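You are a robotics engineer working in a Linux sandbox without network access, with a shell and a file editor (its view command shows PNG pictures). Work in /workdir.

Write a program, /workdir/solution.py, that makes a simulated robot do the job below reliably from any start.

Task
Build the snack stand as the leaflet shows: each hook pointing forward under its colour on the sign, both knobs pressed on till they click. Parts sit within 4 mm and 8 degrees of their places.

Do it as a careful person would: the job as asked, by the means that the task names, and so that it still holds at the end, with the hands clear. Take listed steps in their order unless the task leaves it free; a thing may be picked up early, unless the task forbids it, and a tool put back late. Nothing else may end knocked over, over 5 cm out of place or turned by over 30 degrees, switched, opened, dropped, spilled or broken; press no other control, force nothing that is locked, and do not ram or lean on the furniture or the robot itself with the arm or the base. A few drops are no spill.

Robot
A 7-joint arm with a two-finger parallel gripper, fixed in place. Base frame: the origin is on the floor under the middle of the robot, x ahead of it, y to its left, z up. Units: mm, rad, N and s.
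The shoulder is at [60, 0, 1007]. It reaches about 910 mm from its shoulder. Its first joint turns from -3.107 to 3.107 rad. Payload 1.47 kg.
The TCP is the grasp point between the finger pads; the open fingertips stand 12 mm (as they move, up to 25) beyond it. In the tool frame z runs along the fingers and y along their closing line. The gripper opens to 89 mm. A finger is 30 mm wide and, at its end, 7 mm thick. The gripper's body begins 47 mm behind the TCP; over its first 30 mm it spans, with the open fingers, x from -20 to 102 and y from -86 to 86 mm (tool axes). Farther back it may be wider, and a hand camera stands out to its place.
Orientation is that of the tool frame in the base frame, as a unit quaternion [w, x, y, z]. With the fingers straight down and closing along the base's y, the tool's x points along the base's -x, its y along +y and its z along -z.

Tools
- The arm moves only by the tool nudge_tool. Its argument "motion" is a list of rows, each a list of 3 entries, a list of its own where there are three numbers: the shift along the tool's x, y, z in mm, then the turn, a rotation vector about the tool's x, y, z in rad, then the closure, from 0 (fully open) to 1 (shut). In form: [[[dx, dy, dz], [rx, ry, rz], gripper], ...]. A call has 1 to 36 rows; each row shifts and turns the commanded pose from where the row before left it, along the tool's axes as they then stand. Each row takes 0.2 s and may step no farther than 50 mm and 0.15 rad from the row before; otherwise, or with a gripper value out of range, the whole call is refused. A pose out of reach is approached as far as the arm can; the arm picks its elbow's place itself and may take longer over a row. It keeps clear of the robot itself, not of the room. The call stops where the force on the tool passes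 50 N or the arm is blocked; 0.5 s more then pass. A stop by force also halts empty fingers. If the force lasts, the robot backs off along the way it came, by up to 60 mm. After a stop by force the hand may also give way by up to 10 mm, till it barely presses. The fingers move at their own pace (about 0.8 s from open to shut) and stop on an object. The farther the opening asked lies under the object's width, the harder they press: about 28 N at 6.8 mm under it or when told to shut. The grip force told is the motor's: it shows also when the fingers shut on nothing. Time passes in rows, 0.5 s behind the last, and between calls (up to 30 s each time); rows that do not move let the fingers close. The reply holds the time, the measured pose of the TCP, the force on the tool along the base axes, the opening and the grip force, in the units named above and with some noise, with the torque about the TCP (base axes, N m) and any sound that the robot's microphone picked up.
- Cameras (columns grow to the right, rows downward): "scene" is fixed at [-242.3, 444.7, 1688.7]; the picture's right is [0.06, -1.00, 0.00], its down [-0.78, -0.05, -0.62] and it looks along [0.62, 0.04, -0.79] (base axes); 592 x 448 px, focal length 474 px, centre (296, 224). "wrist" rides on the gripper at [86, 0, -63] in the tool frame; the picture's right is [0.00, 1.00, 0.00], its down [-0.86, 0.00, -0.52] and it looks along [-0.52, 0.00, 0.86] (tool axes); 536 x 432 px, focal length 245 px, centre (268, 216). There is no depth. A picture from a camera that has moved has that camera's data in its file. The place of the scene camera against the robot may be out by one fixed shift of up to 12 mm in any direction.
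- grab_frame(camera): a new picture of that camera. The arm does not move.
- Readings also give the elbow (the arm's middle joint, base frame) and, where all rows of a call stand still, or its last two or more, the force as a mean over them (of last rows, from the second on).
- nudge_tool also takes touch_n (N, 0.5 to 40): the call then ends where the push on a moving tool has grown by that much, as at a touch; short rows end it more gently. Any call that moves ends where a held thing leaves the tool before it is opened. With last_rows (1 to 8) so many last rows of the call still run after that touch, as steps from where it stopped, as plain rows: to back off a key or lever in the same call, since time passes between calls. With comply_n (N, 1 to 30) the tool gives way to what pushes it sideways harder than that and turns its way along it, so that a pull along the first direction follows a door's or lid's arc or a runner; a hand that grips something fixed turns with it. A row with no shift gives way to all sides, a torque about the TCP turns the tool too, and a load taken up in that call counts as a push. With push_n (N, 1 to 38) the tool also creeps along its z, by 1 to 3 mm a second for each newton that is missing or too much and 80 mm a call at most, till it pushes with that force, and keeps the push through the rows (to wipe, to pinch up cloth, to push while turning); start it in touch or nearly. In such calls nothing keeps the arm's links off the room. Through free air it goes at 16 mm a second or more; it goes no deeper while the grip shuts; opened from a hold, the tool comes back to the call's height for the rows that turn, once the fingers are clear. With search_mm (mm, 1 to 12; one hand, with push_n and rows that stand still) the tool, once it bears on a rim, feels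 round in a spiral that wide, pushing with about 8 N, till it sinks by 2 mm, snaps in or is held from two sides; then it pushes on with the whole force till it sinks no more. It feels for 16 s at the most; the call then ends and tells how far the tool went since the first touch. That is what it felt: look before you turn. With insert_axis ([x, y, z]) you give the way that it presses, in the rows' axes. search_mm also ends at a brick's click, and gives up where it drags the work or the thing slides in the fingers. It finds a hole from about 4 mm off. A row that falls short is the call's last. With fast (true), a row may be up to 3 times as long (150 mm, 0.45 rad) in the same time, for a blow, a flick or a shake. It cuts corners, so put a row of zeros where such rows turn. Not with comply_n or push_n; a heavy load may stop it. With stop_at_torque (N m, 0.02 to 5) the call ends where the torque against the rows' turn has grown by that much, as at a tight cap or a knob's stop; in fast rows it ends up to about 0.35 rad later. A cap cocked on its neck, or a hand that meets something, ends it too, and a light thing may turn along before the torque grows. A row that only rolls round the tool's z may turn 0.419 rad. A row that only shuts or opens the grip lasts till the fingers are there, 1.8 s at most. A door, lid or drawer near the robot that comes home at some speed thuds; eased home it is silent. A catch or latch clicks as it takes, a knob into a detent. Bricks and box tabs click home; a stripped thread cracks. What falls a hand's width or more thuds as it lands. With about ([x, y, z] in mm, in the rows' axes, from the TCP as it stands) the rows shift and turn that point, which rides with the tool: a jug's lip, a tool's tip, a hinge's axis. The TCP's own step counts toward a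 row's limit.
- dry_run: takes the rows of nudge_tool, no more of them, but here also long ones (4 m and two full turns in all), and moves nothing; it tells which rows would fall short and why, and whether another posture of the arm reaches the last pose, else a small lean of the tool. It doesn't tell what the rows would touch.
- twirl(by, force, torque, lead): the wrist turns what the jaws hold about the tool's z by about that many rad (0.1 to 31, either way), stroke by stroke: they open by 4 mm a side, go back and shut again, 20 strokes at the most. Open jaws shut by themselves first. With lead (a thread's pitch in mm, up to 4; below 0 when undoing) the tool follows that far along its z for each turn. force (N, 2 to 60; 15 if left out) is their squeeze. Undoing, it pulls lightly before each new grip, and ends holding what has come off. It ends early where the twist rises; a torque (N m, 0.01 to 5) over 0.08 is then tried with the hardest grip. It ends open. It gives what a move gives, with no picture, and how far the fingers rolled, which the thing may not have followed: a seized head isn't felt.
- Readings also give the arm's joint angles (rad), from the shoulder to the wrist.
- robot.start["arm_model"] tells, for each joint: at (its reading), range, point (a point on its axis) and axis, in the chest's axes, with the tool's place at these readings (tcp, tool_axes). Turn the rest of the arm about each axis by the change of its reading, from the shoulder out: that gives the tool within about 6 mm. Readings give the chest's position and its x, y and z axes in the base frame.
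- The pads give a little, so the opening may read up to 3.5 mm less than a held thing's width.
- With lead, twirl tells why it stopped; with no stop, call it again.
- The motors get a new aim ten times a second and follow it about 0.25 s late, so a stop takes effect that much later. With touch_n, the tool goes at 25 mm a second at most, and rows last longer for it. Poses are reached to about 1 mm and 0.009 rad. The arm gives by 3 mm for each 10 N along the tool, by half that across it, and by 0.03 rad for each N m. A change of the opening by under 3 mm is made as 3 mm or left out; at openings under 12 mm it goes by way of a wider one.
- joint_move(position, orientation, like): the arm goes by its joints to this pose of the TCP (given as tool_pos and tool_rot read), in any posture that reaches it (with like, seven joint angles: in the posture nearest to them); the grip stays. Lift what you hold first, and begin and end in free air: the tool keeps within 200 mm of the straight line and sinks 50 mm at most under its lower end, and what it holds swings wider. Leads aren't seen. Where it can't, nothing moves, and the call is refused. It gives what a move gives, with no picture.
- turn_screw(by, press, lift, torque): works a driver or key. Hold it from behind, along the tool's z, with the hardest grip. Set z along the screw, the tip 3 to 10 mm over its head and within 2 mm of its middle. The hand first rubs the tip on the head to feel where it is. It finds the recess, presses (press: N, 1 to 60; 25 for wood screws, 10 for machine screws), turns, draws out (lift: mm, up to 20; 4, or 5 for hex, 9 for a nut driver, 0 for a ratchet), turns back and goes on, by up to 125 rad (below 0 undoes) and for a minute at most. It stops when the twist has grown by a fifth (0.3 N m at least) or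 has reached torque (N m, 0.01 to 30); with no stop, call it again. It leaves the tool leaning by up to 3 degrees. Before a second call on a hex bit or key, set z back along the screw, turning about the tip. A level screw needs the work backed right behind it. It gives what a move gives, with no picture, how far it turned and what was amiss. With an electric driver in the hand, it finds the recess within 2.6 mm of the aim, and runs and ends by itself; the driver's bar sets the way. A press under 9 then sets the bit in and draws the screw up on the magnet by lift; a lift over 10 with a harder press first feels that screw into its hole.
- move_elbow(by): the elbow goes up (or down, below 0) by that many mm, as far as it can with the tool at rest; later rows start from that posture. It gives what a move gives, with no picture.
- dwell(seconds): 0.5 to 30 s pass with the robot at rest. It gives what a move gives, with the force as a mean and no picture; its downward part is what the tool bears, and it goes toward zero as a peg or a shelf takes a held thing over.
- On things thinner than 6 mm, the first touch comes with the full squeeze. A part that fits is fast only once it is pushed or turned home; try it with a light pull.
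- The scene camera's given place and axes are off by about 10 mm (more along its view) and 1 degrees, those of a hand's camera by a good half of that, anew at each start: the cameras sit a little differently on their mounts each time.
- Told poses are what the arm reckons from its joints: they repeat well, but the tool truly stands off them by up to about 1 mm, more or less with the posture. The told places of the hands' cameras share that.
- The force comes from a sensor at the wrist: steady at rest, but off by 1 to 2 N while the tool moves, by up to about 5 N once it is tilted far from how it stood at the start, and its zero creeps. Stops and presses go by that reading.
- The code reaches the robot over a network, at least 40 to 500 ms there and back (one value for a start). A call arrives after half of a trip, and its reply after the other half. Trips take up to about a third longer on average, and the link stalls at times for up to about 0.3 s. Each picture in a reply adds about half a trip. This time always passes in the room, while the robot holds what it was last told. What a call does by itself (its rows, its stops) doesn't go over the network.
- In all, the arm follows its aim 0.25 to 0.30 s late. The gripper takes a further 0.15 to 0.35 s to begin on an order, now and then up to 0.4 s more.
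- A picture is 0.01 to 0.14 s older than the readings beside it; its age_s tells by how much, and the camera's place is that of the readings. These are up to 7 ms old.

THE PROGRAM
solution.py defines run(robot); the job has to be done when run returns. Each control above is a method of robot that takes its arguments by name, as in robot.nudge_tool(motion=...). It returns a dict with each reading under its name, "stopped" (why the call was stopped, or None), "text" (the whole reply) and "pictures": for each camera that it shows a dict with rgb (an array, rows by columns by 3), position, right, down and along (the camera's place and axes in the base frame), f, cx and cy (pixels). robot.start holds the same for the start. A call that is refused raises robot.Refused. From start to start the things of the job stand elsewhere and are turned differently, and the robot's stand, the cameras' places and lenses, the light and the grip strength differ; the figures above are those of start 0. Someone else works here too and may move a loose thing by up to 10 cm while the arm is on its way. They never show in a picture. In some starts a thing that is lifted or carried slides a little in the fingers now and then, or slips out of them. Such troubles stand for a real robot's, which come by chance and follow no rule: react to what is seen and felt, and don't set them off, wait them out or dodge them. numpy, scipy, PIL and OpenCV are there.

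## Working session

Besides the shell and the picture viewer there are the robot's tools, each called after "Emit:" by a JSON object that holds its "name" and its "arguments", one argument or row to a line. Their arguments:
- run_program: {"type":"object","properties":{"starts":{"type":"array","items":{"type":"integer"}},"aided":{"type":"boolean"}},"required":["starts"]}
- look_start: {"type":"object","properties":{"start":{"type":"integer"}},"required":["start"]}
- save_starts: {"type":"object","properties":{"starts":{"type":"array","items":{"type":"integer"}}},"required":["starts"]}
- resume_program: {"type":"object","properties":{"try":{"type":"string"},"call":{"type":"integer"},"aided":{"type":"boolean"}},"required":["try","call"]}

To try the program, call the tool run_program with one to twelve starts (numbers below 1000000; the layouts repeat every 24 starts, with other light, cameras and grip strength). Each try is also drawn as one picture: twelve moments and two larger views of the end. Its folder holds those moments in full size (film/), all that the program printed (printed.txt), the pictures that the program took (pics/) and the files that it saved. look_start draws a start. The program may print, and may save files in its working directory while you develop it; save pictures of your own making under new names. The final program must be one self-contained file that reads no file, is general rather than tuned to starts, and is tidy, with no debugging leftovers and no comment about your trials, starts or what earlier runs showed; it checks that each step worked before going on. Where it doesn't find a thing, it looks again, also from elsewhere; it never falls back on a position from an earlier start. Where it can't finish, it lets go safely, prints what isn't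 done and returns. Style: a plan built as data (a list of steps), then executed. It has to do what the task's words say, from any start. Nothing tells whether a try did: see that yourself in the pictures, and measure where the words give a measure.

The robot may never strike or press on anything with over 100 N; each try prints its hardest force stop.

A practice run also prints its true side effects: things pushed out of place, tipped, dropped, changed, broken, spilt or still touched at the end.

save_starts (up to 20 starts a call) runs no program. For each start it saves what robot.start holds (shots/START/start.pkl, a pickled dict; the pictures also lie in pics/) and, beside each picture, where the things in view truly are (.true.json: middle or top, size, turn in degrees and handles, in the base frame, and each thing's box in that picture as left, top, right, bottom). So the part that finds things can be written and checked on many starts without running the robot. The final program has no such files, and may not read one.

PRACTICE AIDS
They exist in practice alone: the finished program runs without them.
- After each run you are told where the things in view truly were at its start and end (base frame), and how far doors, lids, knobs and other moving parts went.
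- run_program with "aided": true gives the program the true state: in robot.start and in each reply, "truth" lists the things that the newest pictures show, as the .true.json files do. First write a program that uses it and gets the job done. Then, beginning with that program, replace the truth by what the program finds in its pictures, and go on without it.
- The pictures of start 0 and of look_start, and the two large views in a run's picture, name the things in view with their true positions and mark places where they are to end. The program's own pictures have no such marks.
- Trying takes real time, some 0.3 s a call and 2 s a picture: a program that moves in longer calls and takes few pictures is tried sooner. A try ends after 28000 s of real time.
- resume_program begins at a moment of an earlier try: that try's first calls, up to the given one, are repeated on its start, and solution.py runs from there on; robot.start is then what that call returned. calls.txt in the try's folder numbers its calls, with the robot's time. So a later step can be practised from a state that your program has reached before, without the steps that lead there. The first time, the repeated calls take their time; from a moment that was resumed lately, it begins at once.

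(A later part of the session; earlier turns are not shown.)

```bash
cd /workdir/dev; cat p7_job.py
```

```text
# ---------------------------------------------------------------- the job

SURE, SEEN, FAINT, CHANCE = 0.52, 0.42, 0.32, 0.22
TABLE_AREA = np.array([(-560, -190), (560, 260)])
AIRSPACE = np.c_[TABLE_AREA, (-15, 285)]
SWEEP = [(-290, -40), (0, -60), (290, -40), (-170, 120), (170, 120)]
SLANTED_SWEEP = [(290, -10), (110, -10), (-110, -10), (-290, -10)]
LOOKOUTS = [(0, 0, 0), (-150, -20, 0), (0, 30, 50), (150, -20, 0)]
HOPS = [(0, 0), (0, 1.3), (0, -1.3), (1.5, 0), (-1.5, 0), (0, 2.6), (0, -2.6)]
SWAYS = (3.3, -3.3, 6.6, -6.6, 10, -10)
PATCH = Shape([Block((-130, -90, 0), (130, 90, 1))])
STAND_FRONT = Shape([Block((-135, STAND_Y - 20, RAIL_SEAT), (135, STAND_Y - 19, KNOB_SEAT))])


class Part(Body):
    """A part of the kit. Its pose is None while it is lost; views are those it was last seen in."""

    def __init__(self, kind, kept=None):
        super().__init__(kind.shape, None)
        self.kind, self.kept, self.views, self.fallen = kind, kept, [], False

    @property
    def astray(self):
        """Whether it has fallen and is so long that it may stand in the arm's way."""
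        return self.fallen and self.shape.radius > 100


@dataclass(eq=False)
class Seat:
    """A part's place in the stand. It goes on over the given points of other seats.

    Give is how much higher the part stands till it is pressed; slide is how far it may slide down by itself.
    """
    name: str
    part: Part
    spot: tuple
    over: list = field(default_factory=list)
    give: float = 0.0
    slide: float = 0.0
    hue: float = None
    filled: bool = False

    def admits(self, height):
        """Whether a part that was lowered to so high over the seat may be let go."""
        return -7 < height < max(self.give, self.slide) + 4


def tint_of(views, points, others):
    """The colour that the points show in the views, as a spot on the colour wheel; None where they are hidden."""
    colours = np.vstack([sample(view.soft, view.project(points)[None])[0][view.shows(points, others)]
                         for view in views])
    if len(colours) < len(points) / 2:
        return None
    red, green, blue = (colours / (colours.sum(1, keepdims=True) + 20)).mean(0)
    return np.array([2 * red - green - blue, math.sqrt(3) * (green - blue)])


def patch_of(xs, ys, zs):
    return np.array(list(itertools.product(xs, ys, zs)), float)


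BLANK = 0.2
FIELD_FACE = patch_of(np.linspace(-30, 30, 9), [-3], (27, 44, 61))
HOOK_FACES = np.vstack([patch_of((-10.6, 10.6), (-5, 0, 5), (-4, -8)), patch_of((-6, 0, 6), (-5, 0, 5), [0.4]),
                        patch_of((-6, 0, 6), (-10, 10), (-6, -12))])


class Job:
    """What is known of the room, and the work done in it."""

    def __init__(self, robot, seats):
        self.arm, self.seats = Arm(robot), seats
        self.board = self.foot = self.leaflet = self.camera = self.grasp = None
        self.leaflet_at, self.overview, self.shunned, self.putting_back = LEAFLET_AT, [], [], False

    # ------------------------------------------------------------ getting about

    @property
    def parts(self):
        return [seat.part for seat in self.seats]

    @property
    def held(self):
        return next((part for part in self.parts if part.held), None)

    def place(self, seat):
        return self.foot.pose @ frame(seat.spot)

    def goals(self, seat):
        """The poses in which a seat's part may be let go."""
        poses = self.place(seat) @ seat.part.kind.twins
        return np.concatenate([shifted(poses, height * UP) for height in sorted({0, seat.slide})])

    def others(self, *but):
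        """The board, the foot, the leaflet and the parts whose poses are known."""
        bodies = [self.board, self.foot, self.leaflet, *self.parts]
        return [body for body in bodies if body.pose is not None and body not in but]

    def world(self, *but):
        bodies = [body for body in self.others(self.board, self.foot, *but) if not body.held]
        return World(self.board.pose, self.foot.pose, bodies, self.shunned)

    def hand(self, *tools):
        """The hull of the hand and what it holds, also where that may slide to with the tool at some poses."""
        opening = round(self.arm.opening)
        places = [frame(), *(frame(-SAG * tool[2, :3]) for tool in tools)] if self.held else []
        return sum((self.held.hull.at(place) for place in places), hand_hull(opening, opening))

    def travel(self, goal):
        """Goes to a pose by a clear route; tells whether it got there.

        It feels its way where that is narrow, and wherever a long part that fell may stand up.
        """
        start, world = self.arm.pose, self.world()
        hand, wide = self.hand(), self.hand(start, goal)
        roomy = self.held and world.room(wide, start)[0] > 0
        corners = ((roomy and route(start, goal, wide, world)) or route(start, goal, hand, world)
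                   or winding_route(start, goal, hand, world))
        for corner in corners or ():
            gaps = world.room(hand, np.array([self.arm.pose, *between(self.arm.pose, corner, 14)]))
            if gaps[0] > 15:
                self.arm.straighten()
            last = self.arm.pose
            narrow = gaps.min() < ROUTE_ROOM and norm(rotvec(inverse(last) @ corner)) < 0.2
            if not narrow and not any(part.astray for part in self.parts):
                self.arm.move(corner)
            elif not self.arm.move(corner, stride=10, touch_n=5 if narrow else 8):
                self.arm.move(towards(self.arm.pose, last, 15))
                return False
        return corners is not None

    def reach(self, goal):
        """Goes to a pose, by way of home if the joints have to be unwound; tells whether it got there."""
        for attempt in range(3):
            if attempt > 1 or (self.arm.twist > 1.5 and not self.held):
                self.go_home()
            with suppress(FellShort):
                return self.travel(goal)
        return False

    def shun(self, tool, why):
        """Gives up at a pose of the tool, and has later grips avoid it."""
        self.shunned.append(tool)
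        raise Trouble(why)

    def go(self, goal):
        if not self.reach(goal):
            self.shun(goal, "no clear way for the arm")

    def home(self):
        """A pose high over the board; the closer that is to the shoulder, the less the tool leans."""
        spot = self.board.pose @ frame((0, -60, 360))
        return spot @ frame(axes=tool_axes(math.pi / 2, min((norm(spot[:3, 3] - SHOULDER) - 270) / 330, 0.45)))

    def go_home(self):
        """Goes high over the board, and takes the posture with the elbow up."""
        for _ in range(3):
            with suppress(FellShort):
                if self.travel(self.home()):
                    break
                self.arm.rise(20, 5, touch_n=4)
        if self.arm.twist > 0.7 and self.world().room(self.hand(), self.arm.pose, OPEN_ROOM)[0] >= OPEN_ROOM:
            self.arm.swing_to(self.home())

    # ------------------------------------------------------------ looking

    def look(self):
        self.camera = self.arm.look()
        return self.camera

    def look_at(self, body, earlier=(), others=None, **wishes):
        """A picture of a body from close by, and from another side than the earlier ones."""
        others = self.others(body) if others is None else others
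        for tool in viewpoints(self.camera, body, others, self.hand(), self.world(), earlier, **wishes)[:8]:
            if self.reach(tool):
                return self.look()
        raise Trouble("no way to a viewpoint")

    def look_down(self, spot, earlier, **wishes):
        return self.look_at(Body(PATCH, self.board.pose @ frame((*spot, 6))), earlier, self.others(self.board), **wishes)

    def find_board(self, views, heights, area):
        guesses = [guess for z in heights for guess in scan(views, [], SETTING_PLAN, [frame()], frame(z * UP), area, 4, 3)]
        trials = [Body(SETTING, pose) for _, pose in sorted(guesses, key=lambda guess: -guess[0])[:8]]
        for trial in trials:
            fit(views, [trial], [Freedom(trial, (15, 15, 20), (0.015, 0.015, 0.03))], reach=10)
        pose = max(trials, key=lambda trial: support(views, trial)[0]).pose
        self.lay_out(frame(pose[:3, 3]) @ spin(bearing_of(pose[:3, 0])))

    def lay_out(self, pose):
        """Takes the board to be at a pose, and all that has a place of its own to be there."""
        self.board, self.foot, self.leaflet = Body(BOARD, pose), Body(FOOT, pose), Body(LEAFLET, pose @ self.leaflet_at)
        for part in self.parts:
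            part.pose = part.kept and pose @ frame(part.kept)

    def find_leaflet(self, views):
        for slack in (15, 4):
            freedom = Freedom(self.leaflet, (slack, slack / 3, 0), (0, 0, 0.015), axes=self.board.pose[:3, :3])
            fit(views, [self.leaflet], [freedom], [self.board], slack + 2)
        self.leaflet_at = inverse(self.board.pose) @ self.leaflet.pose

    def calibrate(self, views, reach):
        """Fits the board's pose and the wrist camera's mount together; gives the support for them."""
        setting, others = Body(SETTING, self.board.pose), self.others(self.board, self.foot)
        freedoms = [Freedom(self.arm.mount, [6] * 3, [0.008] * 3), Freedom(setting, [6] * 3, (0, 0, 0.01))]
        fit(views, [setting], freedoms, others, reach)
        self.lay_out(setting.pose)
        return support(views, setting, others)[0]

    def survey(self):
        """Finds the board, first in the scene picture and then from all sides with the wrist camera."""
        scene = self.arm.picture("scene", Mount())
        self.find_board([scene], range(660, 861, 30), [(-300, -800), (850, 800)])
        self.find_leaflet([scene])
        self.arm.rise(max(0, self.home()[2, 3] - self.arm.pose[2, 3]), 30)
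        if not self.arm.swing_to(self.home()):
            self.arm.unroll()
            self.arm.move(self.home())
        views, (*middle, height) = [self.look()], self.board.pose[:3, 3]
        self.find_board(views, height + np.arange(-40, 41, 20), np.add(middle, [[-90], [90]]))
        for spot, tilts in [*((spot, STEEP) for spot in SWEEP), *((spot, SLANTED[-1:]) for spot in SLANTED_SWEEP)]:
            views.append(self.look_down(spot, views[1:], tilts=tilts))
            self.calibrate(views, 16)
        if self.calibrate(views, 5) < SEEN:
            raise Trouble("the board is not found")
        fit([scene], [self.board, self.foot], [Freedom(scene.mount, [10] * 3, [0.015] * 3)], self.others(), 20)
        self.find_leaflet([scene, *views])
        lenses = [inverse(view.tool) @ view.told for view in views]
        self.arm.lens = reduce(lambda mean, k: blend(mean, lenses[k], 1 / (k + 1)), range(len(lenses)), lenses[0])
        self.overview = views[1:]

    def follow(self, base, riders, view):
        """Moves the board or the foot, with what it bears, where a view shows it pushed; tells whether it was."""
        others, poses = self.others(base), [base.pose]
        known = support([view], base, others)[0]
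        if known < SEEN and base is self.foot:
            rest, area = frame(-FOOT.middle * [1, 1, 0]), [(-150, -90), (150, 120)]
            poses += [pose for _, pose in scan([view], others, FOOT, [rest], self.board.pose, area, 2)]
        trials = [Body(base.shape, pose) for pose in poses]
        for trial in trials:
            freedom = Freedom(trial, (10, 10, 0), (0, 0, 10 / base.shape.radius), base.shape.middle)
            fit([view], [trial], [freedom], others, 24)
        (share, count), pose = max(((support([view], t, others), t.pose) for t in trials), key=lambda t: t[0])
        if share < max(SEEN, known + 0.2) or count < 30 or distance(base.pose, pose) < 4.5:
            return False
        push, others = pose @ inverse(base.pose), self.others(base, *riders)
        before, after = (sum(math.prod(support([view], Body(rider.shape, move @ rider.pose), others))
                             for rider in riders) for move in (frame(), push))
        for body in (*riders, base) if after >= before else ():
            body.pose = push @ body.pose
        return after >= before

    def follow_foot(self, view):
        return self.follow(self.foot, [seat.part for seat in self.seats if seat.filled], view)

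    def refit(self, part, views, slack=2.5):
        """Fits a part that stands in the room; gives the share and the count of its edges that show."""
        size = np.ptp(part.shape.corners, axis=0)
        turns = np.minimum(0.12, 2 * slack / np.sqrt(dot(size, size) - size ** 2))
        fit(views, [part], [Freedom(part, [slack] * 3, turns, part.shape.middle)], self.others(part))
        return support(views, part, self.others(part))

    def guesses(self, part, views, area):
        """Poses within an area where the views suggest a part."""
        world = self.world(part)
        found = scan(views, self.others(part), part.shape, part.kind.rests, world.board, area, 1.5, 2, world.ground, 4)
        return [propped for _, pose in found for propped in world.propped(part.shape, pose)]

    def leanings(self, part, views):
        """Poses in which the views suggest a long part, however it leans on other things."""
        world, others = self.world(part), self.others(part)
        found = scan_space(views, others, part.shape, part.kind.rests, world.board, AIRSPACE)
        trials = [Body(part.shape, pose) for pose in found]
        for trial in trials:
            self.refit(trial, views, 4)
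        return [trial.pose for trial in trials if world.bears(part.shape, trial.pose)]

    def likeliest(self, part, views, poses, handicap=0.0):
        """Fits a part from each pose and keeps the best, the first being favoured; gives its support."""
        tries, world = [], self.world(part)
        for part.pose in poses:
            share, count = self.refit(part, views)
            share *= world.heights(part.pose, part.shape.corners).min() > -8
            tries.append(((share - CHANCE - handicap * bool(tries)) * count, share, part.pose))
        _, share, part.pose = max(tries, key=lambda t: t[0])
        return share

    def bed_down(self, part, views):
        """Takes a part to lie on the ground, where the views bear that out as well as its free pose."""
        world, others = self.world(part), self.others(part)
        bedded = Body(part.shape, part.kind.laid_down(part.pose, world))
        sunk = world.heights(part.pose, part.shape.corners).min() < -3
        if sunk or distance(part.pose, bedded.pose, part.shape.radius / 2) < 25:
            fit(views, [bedded], [Freedom(bedded, (3, 3, 0.3), (0, 0, 2 / part.shape.radius), part.shape.middle,
                                          np.eye(3))], others)
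            if support(views, bedded, others)[0] > support(views, part, others)[0] - (0.15 if sunk else 0.06):
                part.pose = bedded.pose

    def perches(self, part):
        """For a hook, its poses in the middle of the bars that it may hang on."""
< truncated lines 303-475 >
...ch_n=12)
            self.let_go(part, before)
            self.shun(take, f"the {part.kind.name} does not lift")

    def refit_held(self, part):
        """Looks how the part sits in the fingers, where it may have sunk; gives the picture and the change."""
        view, tries, taken, point = self.look(), [], inverse(self.grasp.grip), self.grasp.pinch.point
        last = shifted(turned_about(taken, point, rotvec(part.pose @ self.grasp.grip) * Y),
                       apply(part.pose - taken, point) * [1, 0, 1])
        downs = np.unique([unit(-tool[2, :3] * [1, 0, 1]).round(1) for tool in (self.grasp.take, view.tool)], axis=0)
        slid = [shifted(taken, way * down) for down in downs for way in range(7, SAG + 8, 7)]
        slid = [pose for pose in slid if part.shape.hull.gaps(pose, BETWEEN_PADS)[0] < 0]
        stiff = min(0.04, 1 / part.shape.radius)
        for start, slack, handicap in [(taken, 1, 0), (last, 1, 1), (last, 7, 4), *((pose, 2.5, 3) for pose in slid)]:
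            trial = Body(part.shape, start, True)
            turns = (stiff, (slack if slack > 3 else 1.5) / 45, stiff)
            freedom = Freedom(trial, (slack, 0.6, 0.7 * slack), turns, apply(inverse(start) @ taken, point), np.eye(3))
            fit([view], [trial], [freedom], self.others(part), round(9 + 2.5 * slack))
            share, count = support([view], trial, self.others(part))
            rise = -(downs @ apply(trial.pose - taken, part.kind.balance)).max()
            tries.append(((share - CHANCE) * count - handicap - 3 * max(rise - 2, 0), trial.pose))
        before, part.pose = part.pose, max(tries, key=lambda t: t[0])[1]
        return view, distance(before, part.pose, part.shape.radius)

    def misplacement(self, over, view):
        """How the points that a part goes on over stand off their places: a shift and a turn on the level."""
        if not over:
            return frame()
        wanted, found = [], []
        for seat, point in over:
            trial = Body(seat.part.shape, self.facing(seat))
            fit([view], [trial], [Freedom(trial, (1, 1, 0.3), (0, 0, 0.004))], self.others(seat.part), 5)
            wanted.append(apply(self.place(seat), point))
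            found.append(apply(trial.pose, point))
        yaw = wrap(bearing_of(found[-1] - found[0]) - bearing_of(wanted[-1] - wanted[0]))
        return frame(np.mean(found, 0) * [1, 1, 0]) @ spin(yaw) @ frame(np.mean(wanted, 0) * [-1, -1, 0])

    def lower(self, part, goal, rise):
        """Lowers a part, slowly where it enters and where it lands, till it bears; gives the height left.

        A part that seemed to have slid down in the fingers may prove to sit as it was taken.
        """
        def height(pose):
            return (self.arm.pose @ pose)[2, 3] - goal[2, 3]

        doubt = max(height(inverse(self.grasp.grip)) - height(part.pose), 0)
        for end, stride in ((max(rise - 16, 8), 1.6), (8, 5), (-9 - doubt, 1.6)):
            way = height(part.pose) - end
            if way > 0 and not self.arm.rise(-way, stride, touch_n=4):
                break
        return height(part.pose) + np.clip(-height(part.pose), 0, doubt)

    def hops(self, part, goal):
        """Shifts by which to try a part at a goal; the lower end of a post may have swung between the pads."""
        hops = [self.foot.pose[:3, :2] @ hop for hop in HOPS]
        sway = unit(np.cross((goal @ self.grasp.grip)[:3, 1], UP))
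        return hops[:1] + [way * sway for way in SWAYS if part.kind is POSTS] + hops[1:]

    def put(self, part, goal, seat=None):
        """Carries the held part over a goal, in a seat or not, lines it up by sight, lowers it and lets go."""
        rise, over = self.world().clear_height(part.shape, goal), seat.over if seat else []
        above = shifted(goal, (rise + STANDOFF) * UP)
        for offset in [-50 * self.foot.pose[:3, 1]] * bool(rise > 10) + [SAG * UP]:
            tool = shifted(above, offset) @ inverse(part.pose)
            if self.world().room(self.hand(tool), tool)[0] > 4 and self.reach(tool):
                view = self.refit_held(part)[0]
                if seat and self.follow_foot(view):
                    raise Trouble("the stand has been moved")
                break
        for hop in self.hops(part, goal):
            for _ in range(3):
                self.go(above @ inverse(part.pose))
                view, off = self.refit_held(part)
                if off < 3:
                    break
            target = shifted(self.misplacement(over, view) @ goal, hop)
            tool = shifted(target, rise * UP) @ inverse(part.pose)
            self.arm.move(tool, stride=4, touch_n=4)
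            entries = [apply(self.place(other), point) for other, point in over] or [target[:3, 3]]
            entries = np.array(entries) * [1, 1, 0] + target[2, 3] * UP
            self.arm.line_up(tool, apply(part.pose @ inverse(target), entries))
            left = self.lower(part, goal, rise)
            if seat.admits(left + (goal - self.place(seat))[2, 3]) if seat else left < (4 if rise > 10 else 30):
                return self.let_go(part, goal)
            self.arm.rise(above[2, 3] - (self.arm.pose @ part.pose)[2, 3], 8)
        self.shun(goal @ self.grasp.grip, f"the {part.kind.name} does not go in")

    def let_go(self, part, pose):
        self.arm.set_opening(self.widest(self.grasp.pinch, self.arm.pose, part))
        part.pose, part.held, part.views = pose, False, [self.camera]
        self.arm.move(self.arm.aim @ frame(-APPROACH * UP), stride=12)

    def set_aside(self, part, goals, later):
        """Puts a part down where the goals will be easy to reach from."""
        self.locate(part)
        detour = best_detour(part.kind, part.pose, goals, self.world(part), later)
        if detour.goal is None:
            raise Trouble(f"no grip on the {part.kind.name}")
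        self.pick(part, detour)
        self.put(part, detour.goal)

    def secure_knobs(self):
        """Brings in any knob that might roll off the board, or could not be taken once the stand is up."""
        stand = [Body(seat.part.shape, self.place(seat)) for seat in self.seats if seat.part.kind is not KNOBS]
        later = World(self.board.pose, self.foot.pose, [self.leaflet, *stand])
        for seat in self.seats[len(stand):]:
            part, goals = seat.part, self.goals(seat)
            inside = (np.abs(apply(inverse(self.board.pose), part.middle)[:2]) < BOARD_HALF - 7).all()
            if not inside or best_transfer(KNOBS, part.pose, goals, later).cost > AWKWARD:
                self.set_aside(part, goals, later)

    def free(self, part, goals):
        """Sets aside a loose part that bars the way to this one."""
        loose = [seat for seat in self.seats if not seat.filled and seat.part is not part and seat.part.views]
        for seat in sorted(loose, key=lambda seat: norm(seat.part.middle - part.middle)):
            world = self.world(part, seat.part)
            if best_detour(part.kind, part.pose, goals, world, world).goal is not None:
                return self.set_aside(seat.part, self.goals(seat), self.world(seat.part))
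        raise Trouble(f"no grip on the {part.kind.name}")

    def find_for(self, seat):
        """Locates the part for a seat; hooks change seats till this one has the hook of its colour."""
        for _ in range(6):
            part = seat.part
            self.locate(part)
            if part.kind is SIGNS:
                self.read(part, UP - self.board.pose[:3, 1])
            if part.kind is not HOOKS:
                return part
            tint = tint_of(part.views, apply(part.pose, HOOK_FACES), self.others())
            if tint is not None:
                empty = [other for other in self.seats if other.part.kind is HOOKS and not other.filled]
                match = min(empty, key=lambda other: abs(wrap(other.hue - bearing_of(tint))))
                seat.part, match.part = match.part, part
                if match is seat:
                    return part
        raise Trouble(f"no hook has the colour for the {seat.name}")

    def install(self, seat):
        """Brings a part to its seat, by way of another grip where one grip cannot do it."""
        for attempt in range(6):
            part, place = self.find_for(seat), self.place(seat)
            if self.seated(seat, min(2 + attempt / 2, 3.5) if part.kind is HOOKS else 4):
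                seat.filled, self.shunned = True, []
                return
            kind, world, goals = part.kind, self.world(part), self.goals(seat)
            transfer = best_transfer(kind, part.pose, goals, world)
            if transfer.cost > AWKWARD:
                detour = best_detour(kind, part.pose, goals, world, world, [goals @ spin(math.pi)])
                transfer = min(transfer, detour, key=cost_of)
            if transfer.goal is None:
                self.free(part, goals)
                continue
            self.pick(part, transfer)
            if norm((transfer.goal - place)[:2, 3]) < 1:
                self.put(part, transfer.goal, seat)
                part.pose = frame(place[:3, 3], part.pose[:3, :3])
            else:
                self.put(part, transfer.goal)
                self.regroup()
        raise InVain(f"the {seat.name} does not stay in its place")

    def press(self, seat):
        """Presses a knob straight down with the side of the shut fingers, harder and harder, till it clicks."""
        if not self.arm.clicked:
            tool = pressing_pose(apply(seat.part.pose, KNOB_LENGTH * UP), self.world(seat.part))
            if tool is None:
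                raise Trouble(f"no way to press the {seat.name}")
            self.arm.set_opening(0)
            self.go(shifted(tool, 15 * UP))
            self.arm.line_up(shifted(tool, 15 * UP), [np.zeros(3)])
            if not self.arm.move(shifted(tool, -6 * UP), stride=1.5, touch_n=3):
                for force in (14, 22, 30, 35, 38):
                    if not self.arm.clicked:
                        self.arm.bear_down(force)
                self.arm.bear_down(1)
            self.arm.rise(20, 4)
        if not self.arm.clicked:
            seat.filled = False
            raise Trouble(f"the {seat.name} did not click")
        self.arm.clicked = False

    def regroup(self):
        """Gets ready for a step: puts back a part that is still held, goes home and looks round."""
        part = self.held
        if part and not self.grasp.pinch.holds(self.arm.opening):
            self.lose(part)
        elif part and self.putting_back:
            self.arm.rise(-400, 5, touch_n=4)
            self.let_go(part, self.arm.pose @ part.pose)
            part.fallen = True
        elif part:
            self.putting_back = True
            self.put(part, self.grasp.take @ inverse(self.grasp.grip))
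        self.putting_back = False
        if self.arm.lens is not None:
            self.go_home()
            view = self.look()
            self.follow(self.board, self.others(self.board, self.leaflet), view)
            self.follow_foot(view)
        for part in self.parts:
            if part.fallen:
                self.locate(part)

    def lose(self, part):
        """Takes a part that left the fingers to be back in place if it was over one, else to lie below."""
        pose = self.arm.pose @ part.pose
        places = [self.grasp.take @ inverse(self.grasp.grip), self.grasp.goal]
        below = self.world().dropped(part.shape, pose)
        part.pose = next((place for place in places if norm((place - pose)[:2, 3]) < 6), below)
        part.held, part.fallen, self.overview = False, True, []

    def leave(self):
        """Ends with empty fingers and the hand clear."""
        for _ in range(4):
            for part in self.parts:
                part.fallen = False
            with suppress(Trouble):
                return self.regroup()


# ---------------------------------------------------------------- the plan

@dataclass(eq=False)
class Step:
    """An act of the job with its arguments.

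    It is undone when its seat loses its part, or by any trouble before the seat that it guards is filled.
    """
    what: str
    act: Callable
    args: tuple = ()
    seat: Seat = None
    guards: Seat = None
    tries: int = 7
    vital: bool = True


def make_seats():
    """The stand's seats in the leaflet's order."""
    tip, names = (0, 0, POST_LENGTH), ("left", "right")
    posts = [Seat(f"{name} post", Part(POSTS, kept), (x, STAND_Y, POST_SEAT), slide=18)
             for name, kept, x in zip(names, POSTS_KEPT, SIDES)]
    tips = [(post, tip) for post in posts]
    rail = Seat("rail", Part(RAILS), (0, STAND_Y, RAIL_SEAT), tips, slide=18)
    hooks = [Seat(f"{name} hook", Part(HOOKS, kept), (x, STAND_Y, HOOK_SEAT), [(rail, (x, 0, RAIL_HEIGHT))])
             for name, kept, x in zip(("left", "middle", "right"), HOOKS_KEPT, FIELDS)]
    sign = Seat("sign", Part(SIGNS, SIGN_KEPT), (0, STAND_Y, SIGN_SEAT), tips, slide=25)
    knobs = [Seat(f"{name} knob", Part(KNOBS), (x, STAND_Y, KNOB_SEAT), [over], give=3)
             for name, x, over in zip(names, SIDES, tips)]
    return [*posts, rail, *hooks, sign, *knobs]


def make_plan(seats):
    def fitting(kind):
        return [Step(f"fit the {seat.name}", Job.install, (seat,), seat) for seat in seats if seat.part.kind is kind]

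    def pressing(seat):
        return Step(f"press the {seat.name} on", Job.press, (seat,), seat, tries=3, vital=False)

    return [Step("find the board", Job.survey, tries=3),
            Step("find the parts", Job.take_stock),
            Step("secure the knobs", Job.secure_knobs, vital=False),
            Step("read the sign", Job.read_sign),
            *fitting(POSTS), *fitting(RAILS), *fitting(HOOKS),
            Step("check the hooks", Job.check, ([HOOKS],), guards=fitting(SIGNS)[0].seat),
            *fitting(SIGNS),
            *(step for fitted in fitting(KNOBS) for step in (fitted, pressing(fitted.seat))),
            Step("check the stand", Job.check, ([RAILS, HOOKS, SIGNS, KNOBS],), tries=2)]


def execute(job, plan):
    """Does the first step that is not done, till none is left or a vital one has no tries left."""
    done = []
    while (step := next((s for s in plan if s not in done and (s.tries > 0 or s.vital)), None)) and step.tries > 0:
        step.tries -= 1
        try:
            job.regroup()
            step.act(job, *step.args)
            done.append(step)
        except Trouble as trouble:
            print(f"{step.what}: {trouble}")
            step.tries -= 2 * isinstance(trouble, InVain)
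            done = [s for s in done if not s.guards or s.guards.filled]
        done = [s for s in done if not s.seat or s.seat.filled]
    job.leave()
    return [step for step in plan if step not in done]


def run(robot):
    seats = make_seats()
    undone = execute(Job(robot, seats), make_plan(seats))
    print("not done: " + ", ".join(step.what for step in undone) if undone else "the stand is built")
```

```bash
cd /workdir/dev; sed -n 300,478p p7_job.py
```

```text
    def perches(self, part):
        """For a hook, its poses in the middle of the bars that it may hang on."""
        if part.kind is not HOOKS:
            return []
        return [self.board.pose @ frame(HOOKS_KEPT[1]), self.foot.pose @ frame((0, STAND_Y, HOOK_SEAT))]

    def identify(self, part, least=SEEN):
        """Looks at where a part is thought to be; tells whether it is there or lies close by."""
        thought, expected, views = part.pose, bool(part.views), []
        area = apply(inverse(self.board.pose), part.middle)[:2] + [[-110], [110]]
        for attempt in range(3):
            aim, latest = part.middle, part.pose
            views.append(self.look_at(part, views))
            views.append(self.look_at(part, views))
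            share = self.likeliest(part, views, [thought])
            if share < SURE or not expected:
                poses = [thought, latest, *self.guesses(part, views, area)[:5]]
                poses += [turned_about(pose, part.shape.middle, math.pi * UP) for pose in poses]
                hung = [perch @ frame(along * X) for perch in self.perches(part) for along in range(-104, 105, 8)]
                poses += [pose for pose in hung if norm((pose - thought)[:2, 3]) < 120]
                share = self.likeliest(part, views, poses, 0.08 * expected)
                if part.kind is KNOBS:
                    poses = [part.pose, *KNOBS.ways_to_lie(part.pose, self.world(part))]
                    share = self.likeliest(part, views, poses, 0.08 * expected)
                elif part.astray and share < SURE:
                    share = self.likeliest(part, views, [part.pose, *self.leanings(part, views)], 0.03)
            centred = norm(part.middle - aim) < 25
            if (centred and (share > SEEN or attempt)) or (share < FAINT and not expected):
                break
        stayed = expected and norm(part.middle - apply(thought, part.shape.middle)) < 6
        part.views = views if centred and share > (FAINT if stayed else least) else []
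        self.bed_down(part, views)
        return bool(part.views)

    def spotted(self, part):
        """The pose, if any, in which a part that is astray shows from a safe height."""
        thought, views = part.pose, []
        for offset in LOOKOUTS:
            if self.reach(shifted(self.home(), self.board.pose[:3, :3] @ offset)):
                views.append(self.look())
        if len(views) < 2:
            return []
        poses = [*self.guesses(part, views, TABLE_AREA)[:4], *self.leanings(part, views), thought]
        share = self.likeliest(part, views, [pose for pose in poses if pose is not None])
        return [part.pose] if share > FAINT else []

    def search(self, part):
        """Looks all over the table for a part, ever more thoroughly."""
        tried = []
        for tilts, least in ((STEEP, SEEN), (SLANTED, SEEN), (STEEP + SLANTED, FAINT)):
            part.pose, views, self.overview = None, self.overview, []
            if not views:
                self.go_home()
                for spot in SWEEP:
                    views.append(self.look_down(spot, views, tilts=tilts))
            fresh = (pose for pose in self.guesses(part, views, TABLE_AREA)
                     if least < SEEN or all(norm((pose - other)[:3, 3]) > 40 for other in tried))
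            for part.pose in itertools.islice(fresh, 3):
                tried.append(part.pose)
                if self.identify(part, least):
                    self.overview = views
                    return
        part.pose = None
        raise InVain(f"a {part.kind.name} is not found")

    def locate(self, part):
        """Makes sure of a part's pose. One that is not where it was thought to be counts as fallen."""
        self.arm.set_opening(FULL_OPENING)
        thought = [] if part.pose is None else [part.pose]
        if thought and not part.fallen:
            if self.identify(part):
                return
            part.pose, part.fallen = thought[0], True
            raise Trouble(f"the {part.kind.name} is not where it was")
        for part.pose in self.spotted(part) + thought if part.astray else thought + self.perches(part):
            if self.identify(part):
                break
        else:
            self.search(part)
        part.fallen = False

    def take_stock(self):
        """Finds the loose parts."""
        for part in self.parts:
            if part.kept:
                part.views = self.overview
        for part in self.parts:
            if part.pose is None:
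                self.locate(part)
        self.overview = []

    def read(self, sign, side):
        """Finds out whether the sign's face towards a side is its printed front; if so, gives the fields' hues."""
        front, back = sorted((sign.pose, sign.pose @ spin(math.pi)), key=lambda pose: dot(pose[:3, 1], side))
        fields, views, tints = [apply(front, FIELD_FACE + x * X) for x in FIELDS], [], []
        while len(views) < 3 and len(tints) < len(fields):
            views.append(self.look_at(sign, views, side=-front[:3, 1]))
            tints = [tint for points in fields if (tint := tint_of(views, points, self.others())) is not None]
        if len(tints) > 1:
            sign.pose = front if max(norm(a - b) for a, b in itertools.combinations(tints, 2)) > BLANK else back
        return [bearing_of(tint) for tint in tints if sign.pose is front]

    def read_sign(self):
        """Reads the colour of the sign's field over each hook's seat."""
        sign, away = next(part for part in self.parts if part.kind is SIGNS), self.board.pose[:3, 1]
        self.locate(sign)
        hues = self.read(sign, -away) or self.read(sign, away)
        if len(hues) < len(FIELDS) or any(abs(wrap(a - b)) < 0.35 for a, b in itertools.combinations(hues, 2)):
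            raise Trouble("the sign's colours do not show")
        for seat, hue in zip((seat for seat in self.seats if seat.part.kind is HOOKS), hues):
            seat.hue = hue

    def facing(self, seat):
        """Of the poses that look alike for a seat's part, the one that is most as the seat has it."""
        poses = seat.part.pose @ seat.part.kind.twins
        return poses[distance(self.place(seat), poses).argmin()]

    def seated(self, seat, tolerance=4.0):
        """Whether a part, as last seen, sits in its seat."""
        off = inverse(self.place(seat)) @ self.facing(seat)
        return abs(off[0, 3]) < tolerance and abs(off[1, 3]) < 4 and -4 < off[2, 3] < seat.give + 4 and norm(rotvec(off)) < 0.14

    def check(self, kinds):
        """Looks some kinds of parts over; one that is out of its seat is fitted again if it lies open."""
        views, stand = [], Body(STAND_FRONT, self.foot.pose)
        for _ in range(2):
            views.append(self.look_at(stand, views, side=-self.foot.pose[:3, 1]))
        for seat in self.seats:
            part, known = seat.part, seat.part.pose
            if part.kind in kinds and not (self.likeliest(part, views, [known]) > SEEN and self.seated(seat)):
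                part.pose, part.views = known, views
                if not (self.identify(part) and self.seated(seat)):
                    seat.filled = self.seats[-1].filled
                    part.pose = known if seat.filled else part.pose
                    raise Trouble(f"the {seat.name} is not seen in its place")

    # ------------------------------------------------------------ handling

    def widest(self, pinch, tool, part):
        """An opening that leaves the fingers room, both to the part and to all else."""
        gaps = {wider: self.world(part).room(pinch.hull(wider, APPROACH), tool, 8)[0] for wider in (0, 8, 16)}
        return pinch.width + pinch.room + max(wider for wider in gaps if gaps[wider] > gaps[0] - 0.5)

    def approach(self, part, tool):
        """Goes to a pose close to a part, and makes sure that the part has not been moved meanwhile."""
        self.go(tool)
        before, view = part.middle, self.look()
        self.refit(part, [*part.views, view])
        if support([view], part, self.others(part))[0] < FAINT:
            if not self.identify(part) or norm(part.middle - before) > 5:
                raise Trouble(f"the {part.kind.name} is not where it was")
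            self.go(tool)

    def pick(self, part, transfer):
        """Takes a part, and lifts it clear."""
        back, before = frame(-APPROACH * UP), part.pose
        opening = self.widest(transfer.pinch, transfer.take, part)
        self.arm.set_opening(opening)
        self.approach(part, transfer.take @ back)
        point = transfer.take @ inverse(transfer.grip) @ frame(transfer.pinch.point)
        take = shifted(transfer.take, ((part.pose @ inverse(before) @ point)[:3, 3] - point[:3, 3]) * [1, 1, 0.5])
        self.arm.move(take @ back)
        if not self.arm.move(take, stride=4, touch_n=4) and distance(self.arm.pose, take) > 3:
            self.arm.move(take @ back)
            self.shun(take, f"the fingers met something on the way to the {part.kind.name}")
        self.arm.set_opening(0)
        if not transfer.pinch.holds(self.arm.opening):
            self.arm.set_opening(opening)
            self.arm.move(take @ back)
            self.shun(take, f"the fingers did not close on the {part.kind.name}")
        lift = self.world(part).lift(part.shape, part.pose)
        part.pose, part.held, part.views, self.grasp = inverse(transfer.grip), True, [], transfer
        self.arm.clicked = False
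        if not self.arm.rise(lift, 5, touch_n=12):
            self.arm.move(take, stride=4, touch_n=12)
            self.let_go(part, before)
            self.shun(take, f"the {part.kind.name} does not lift")
```

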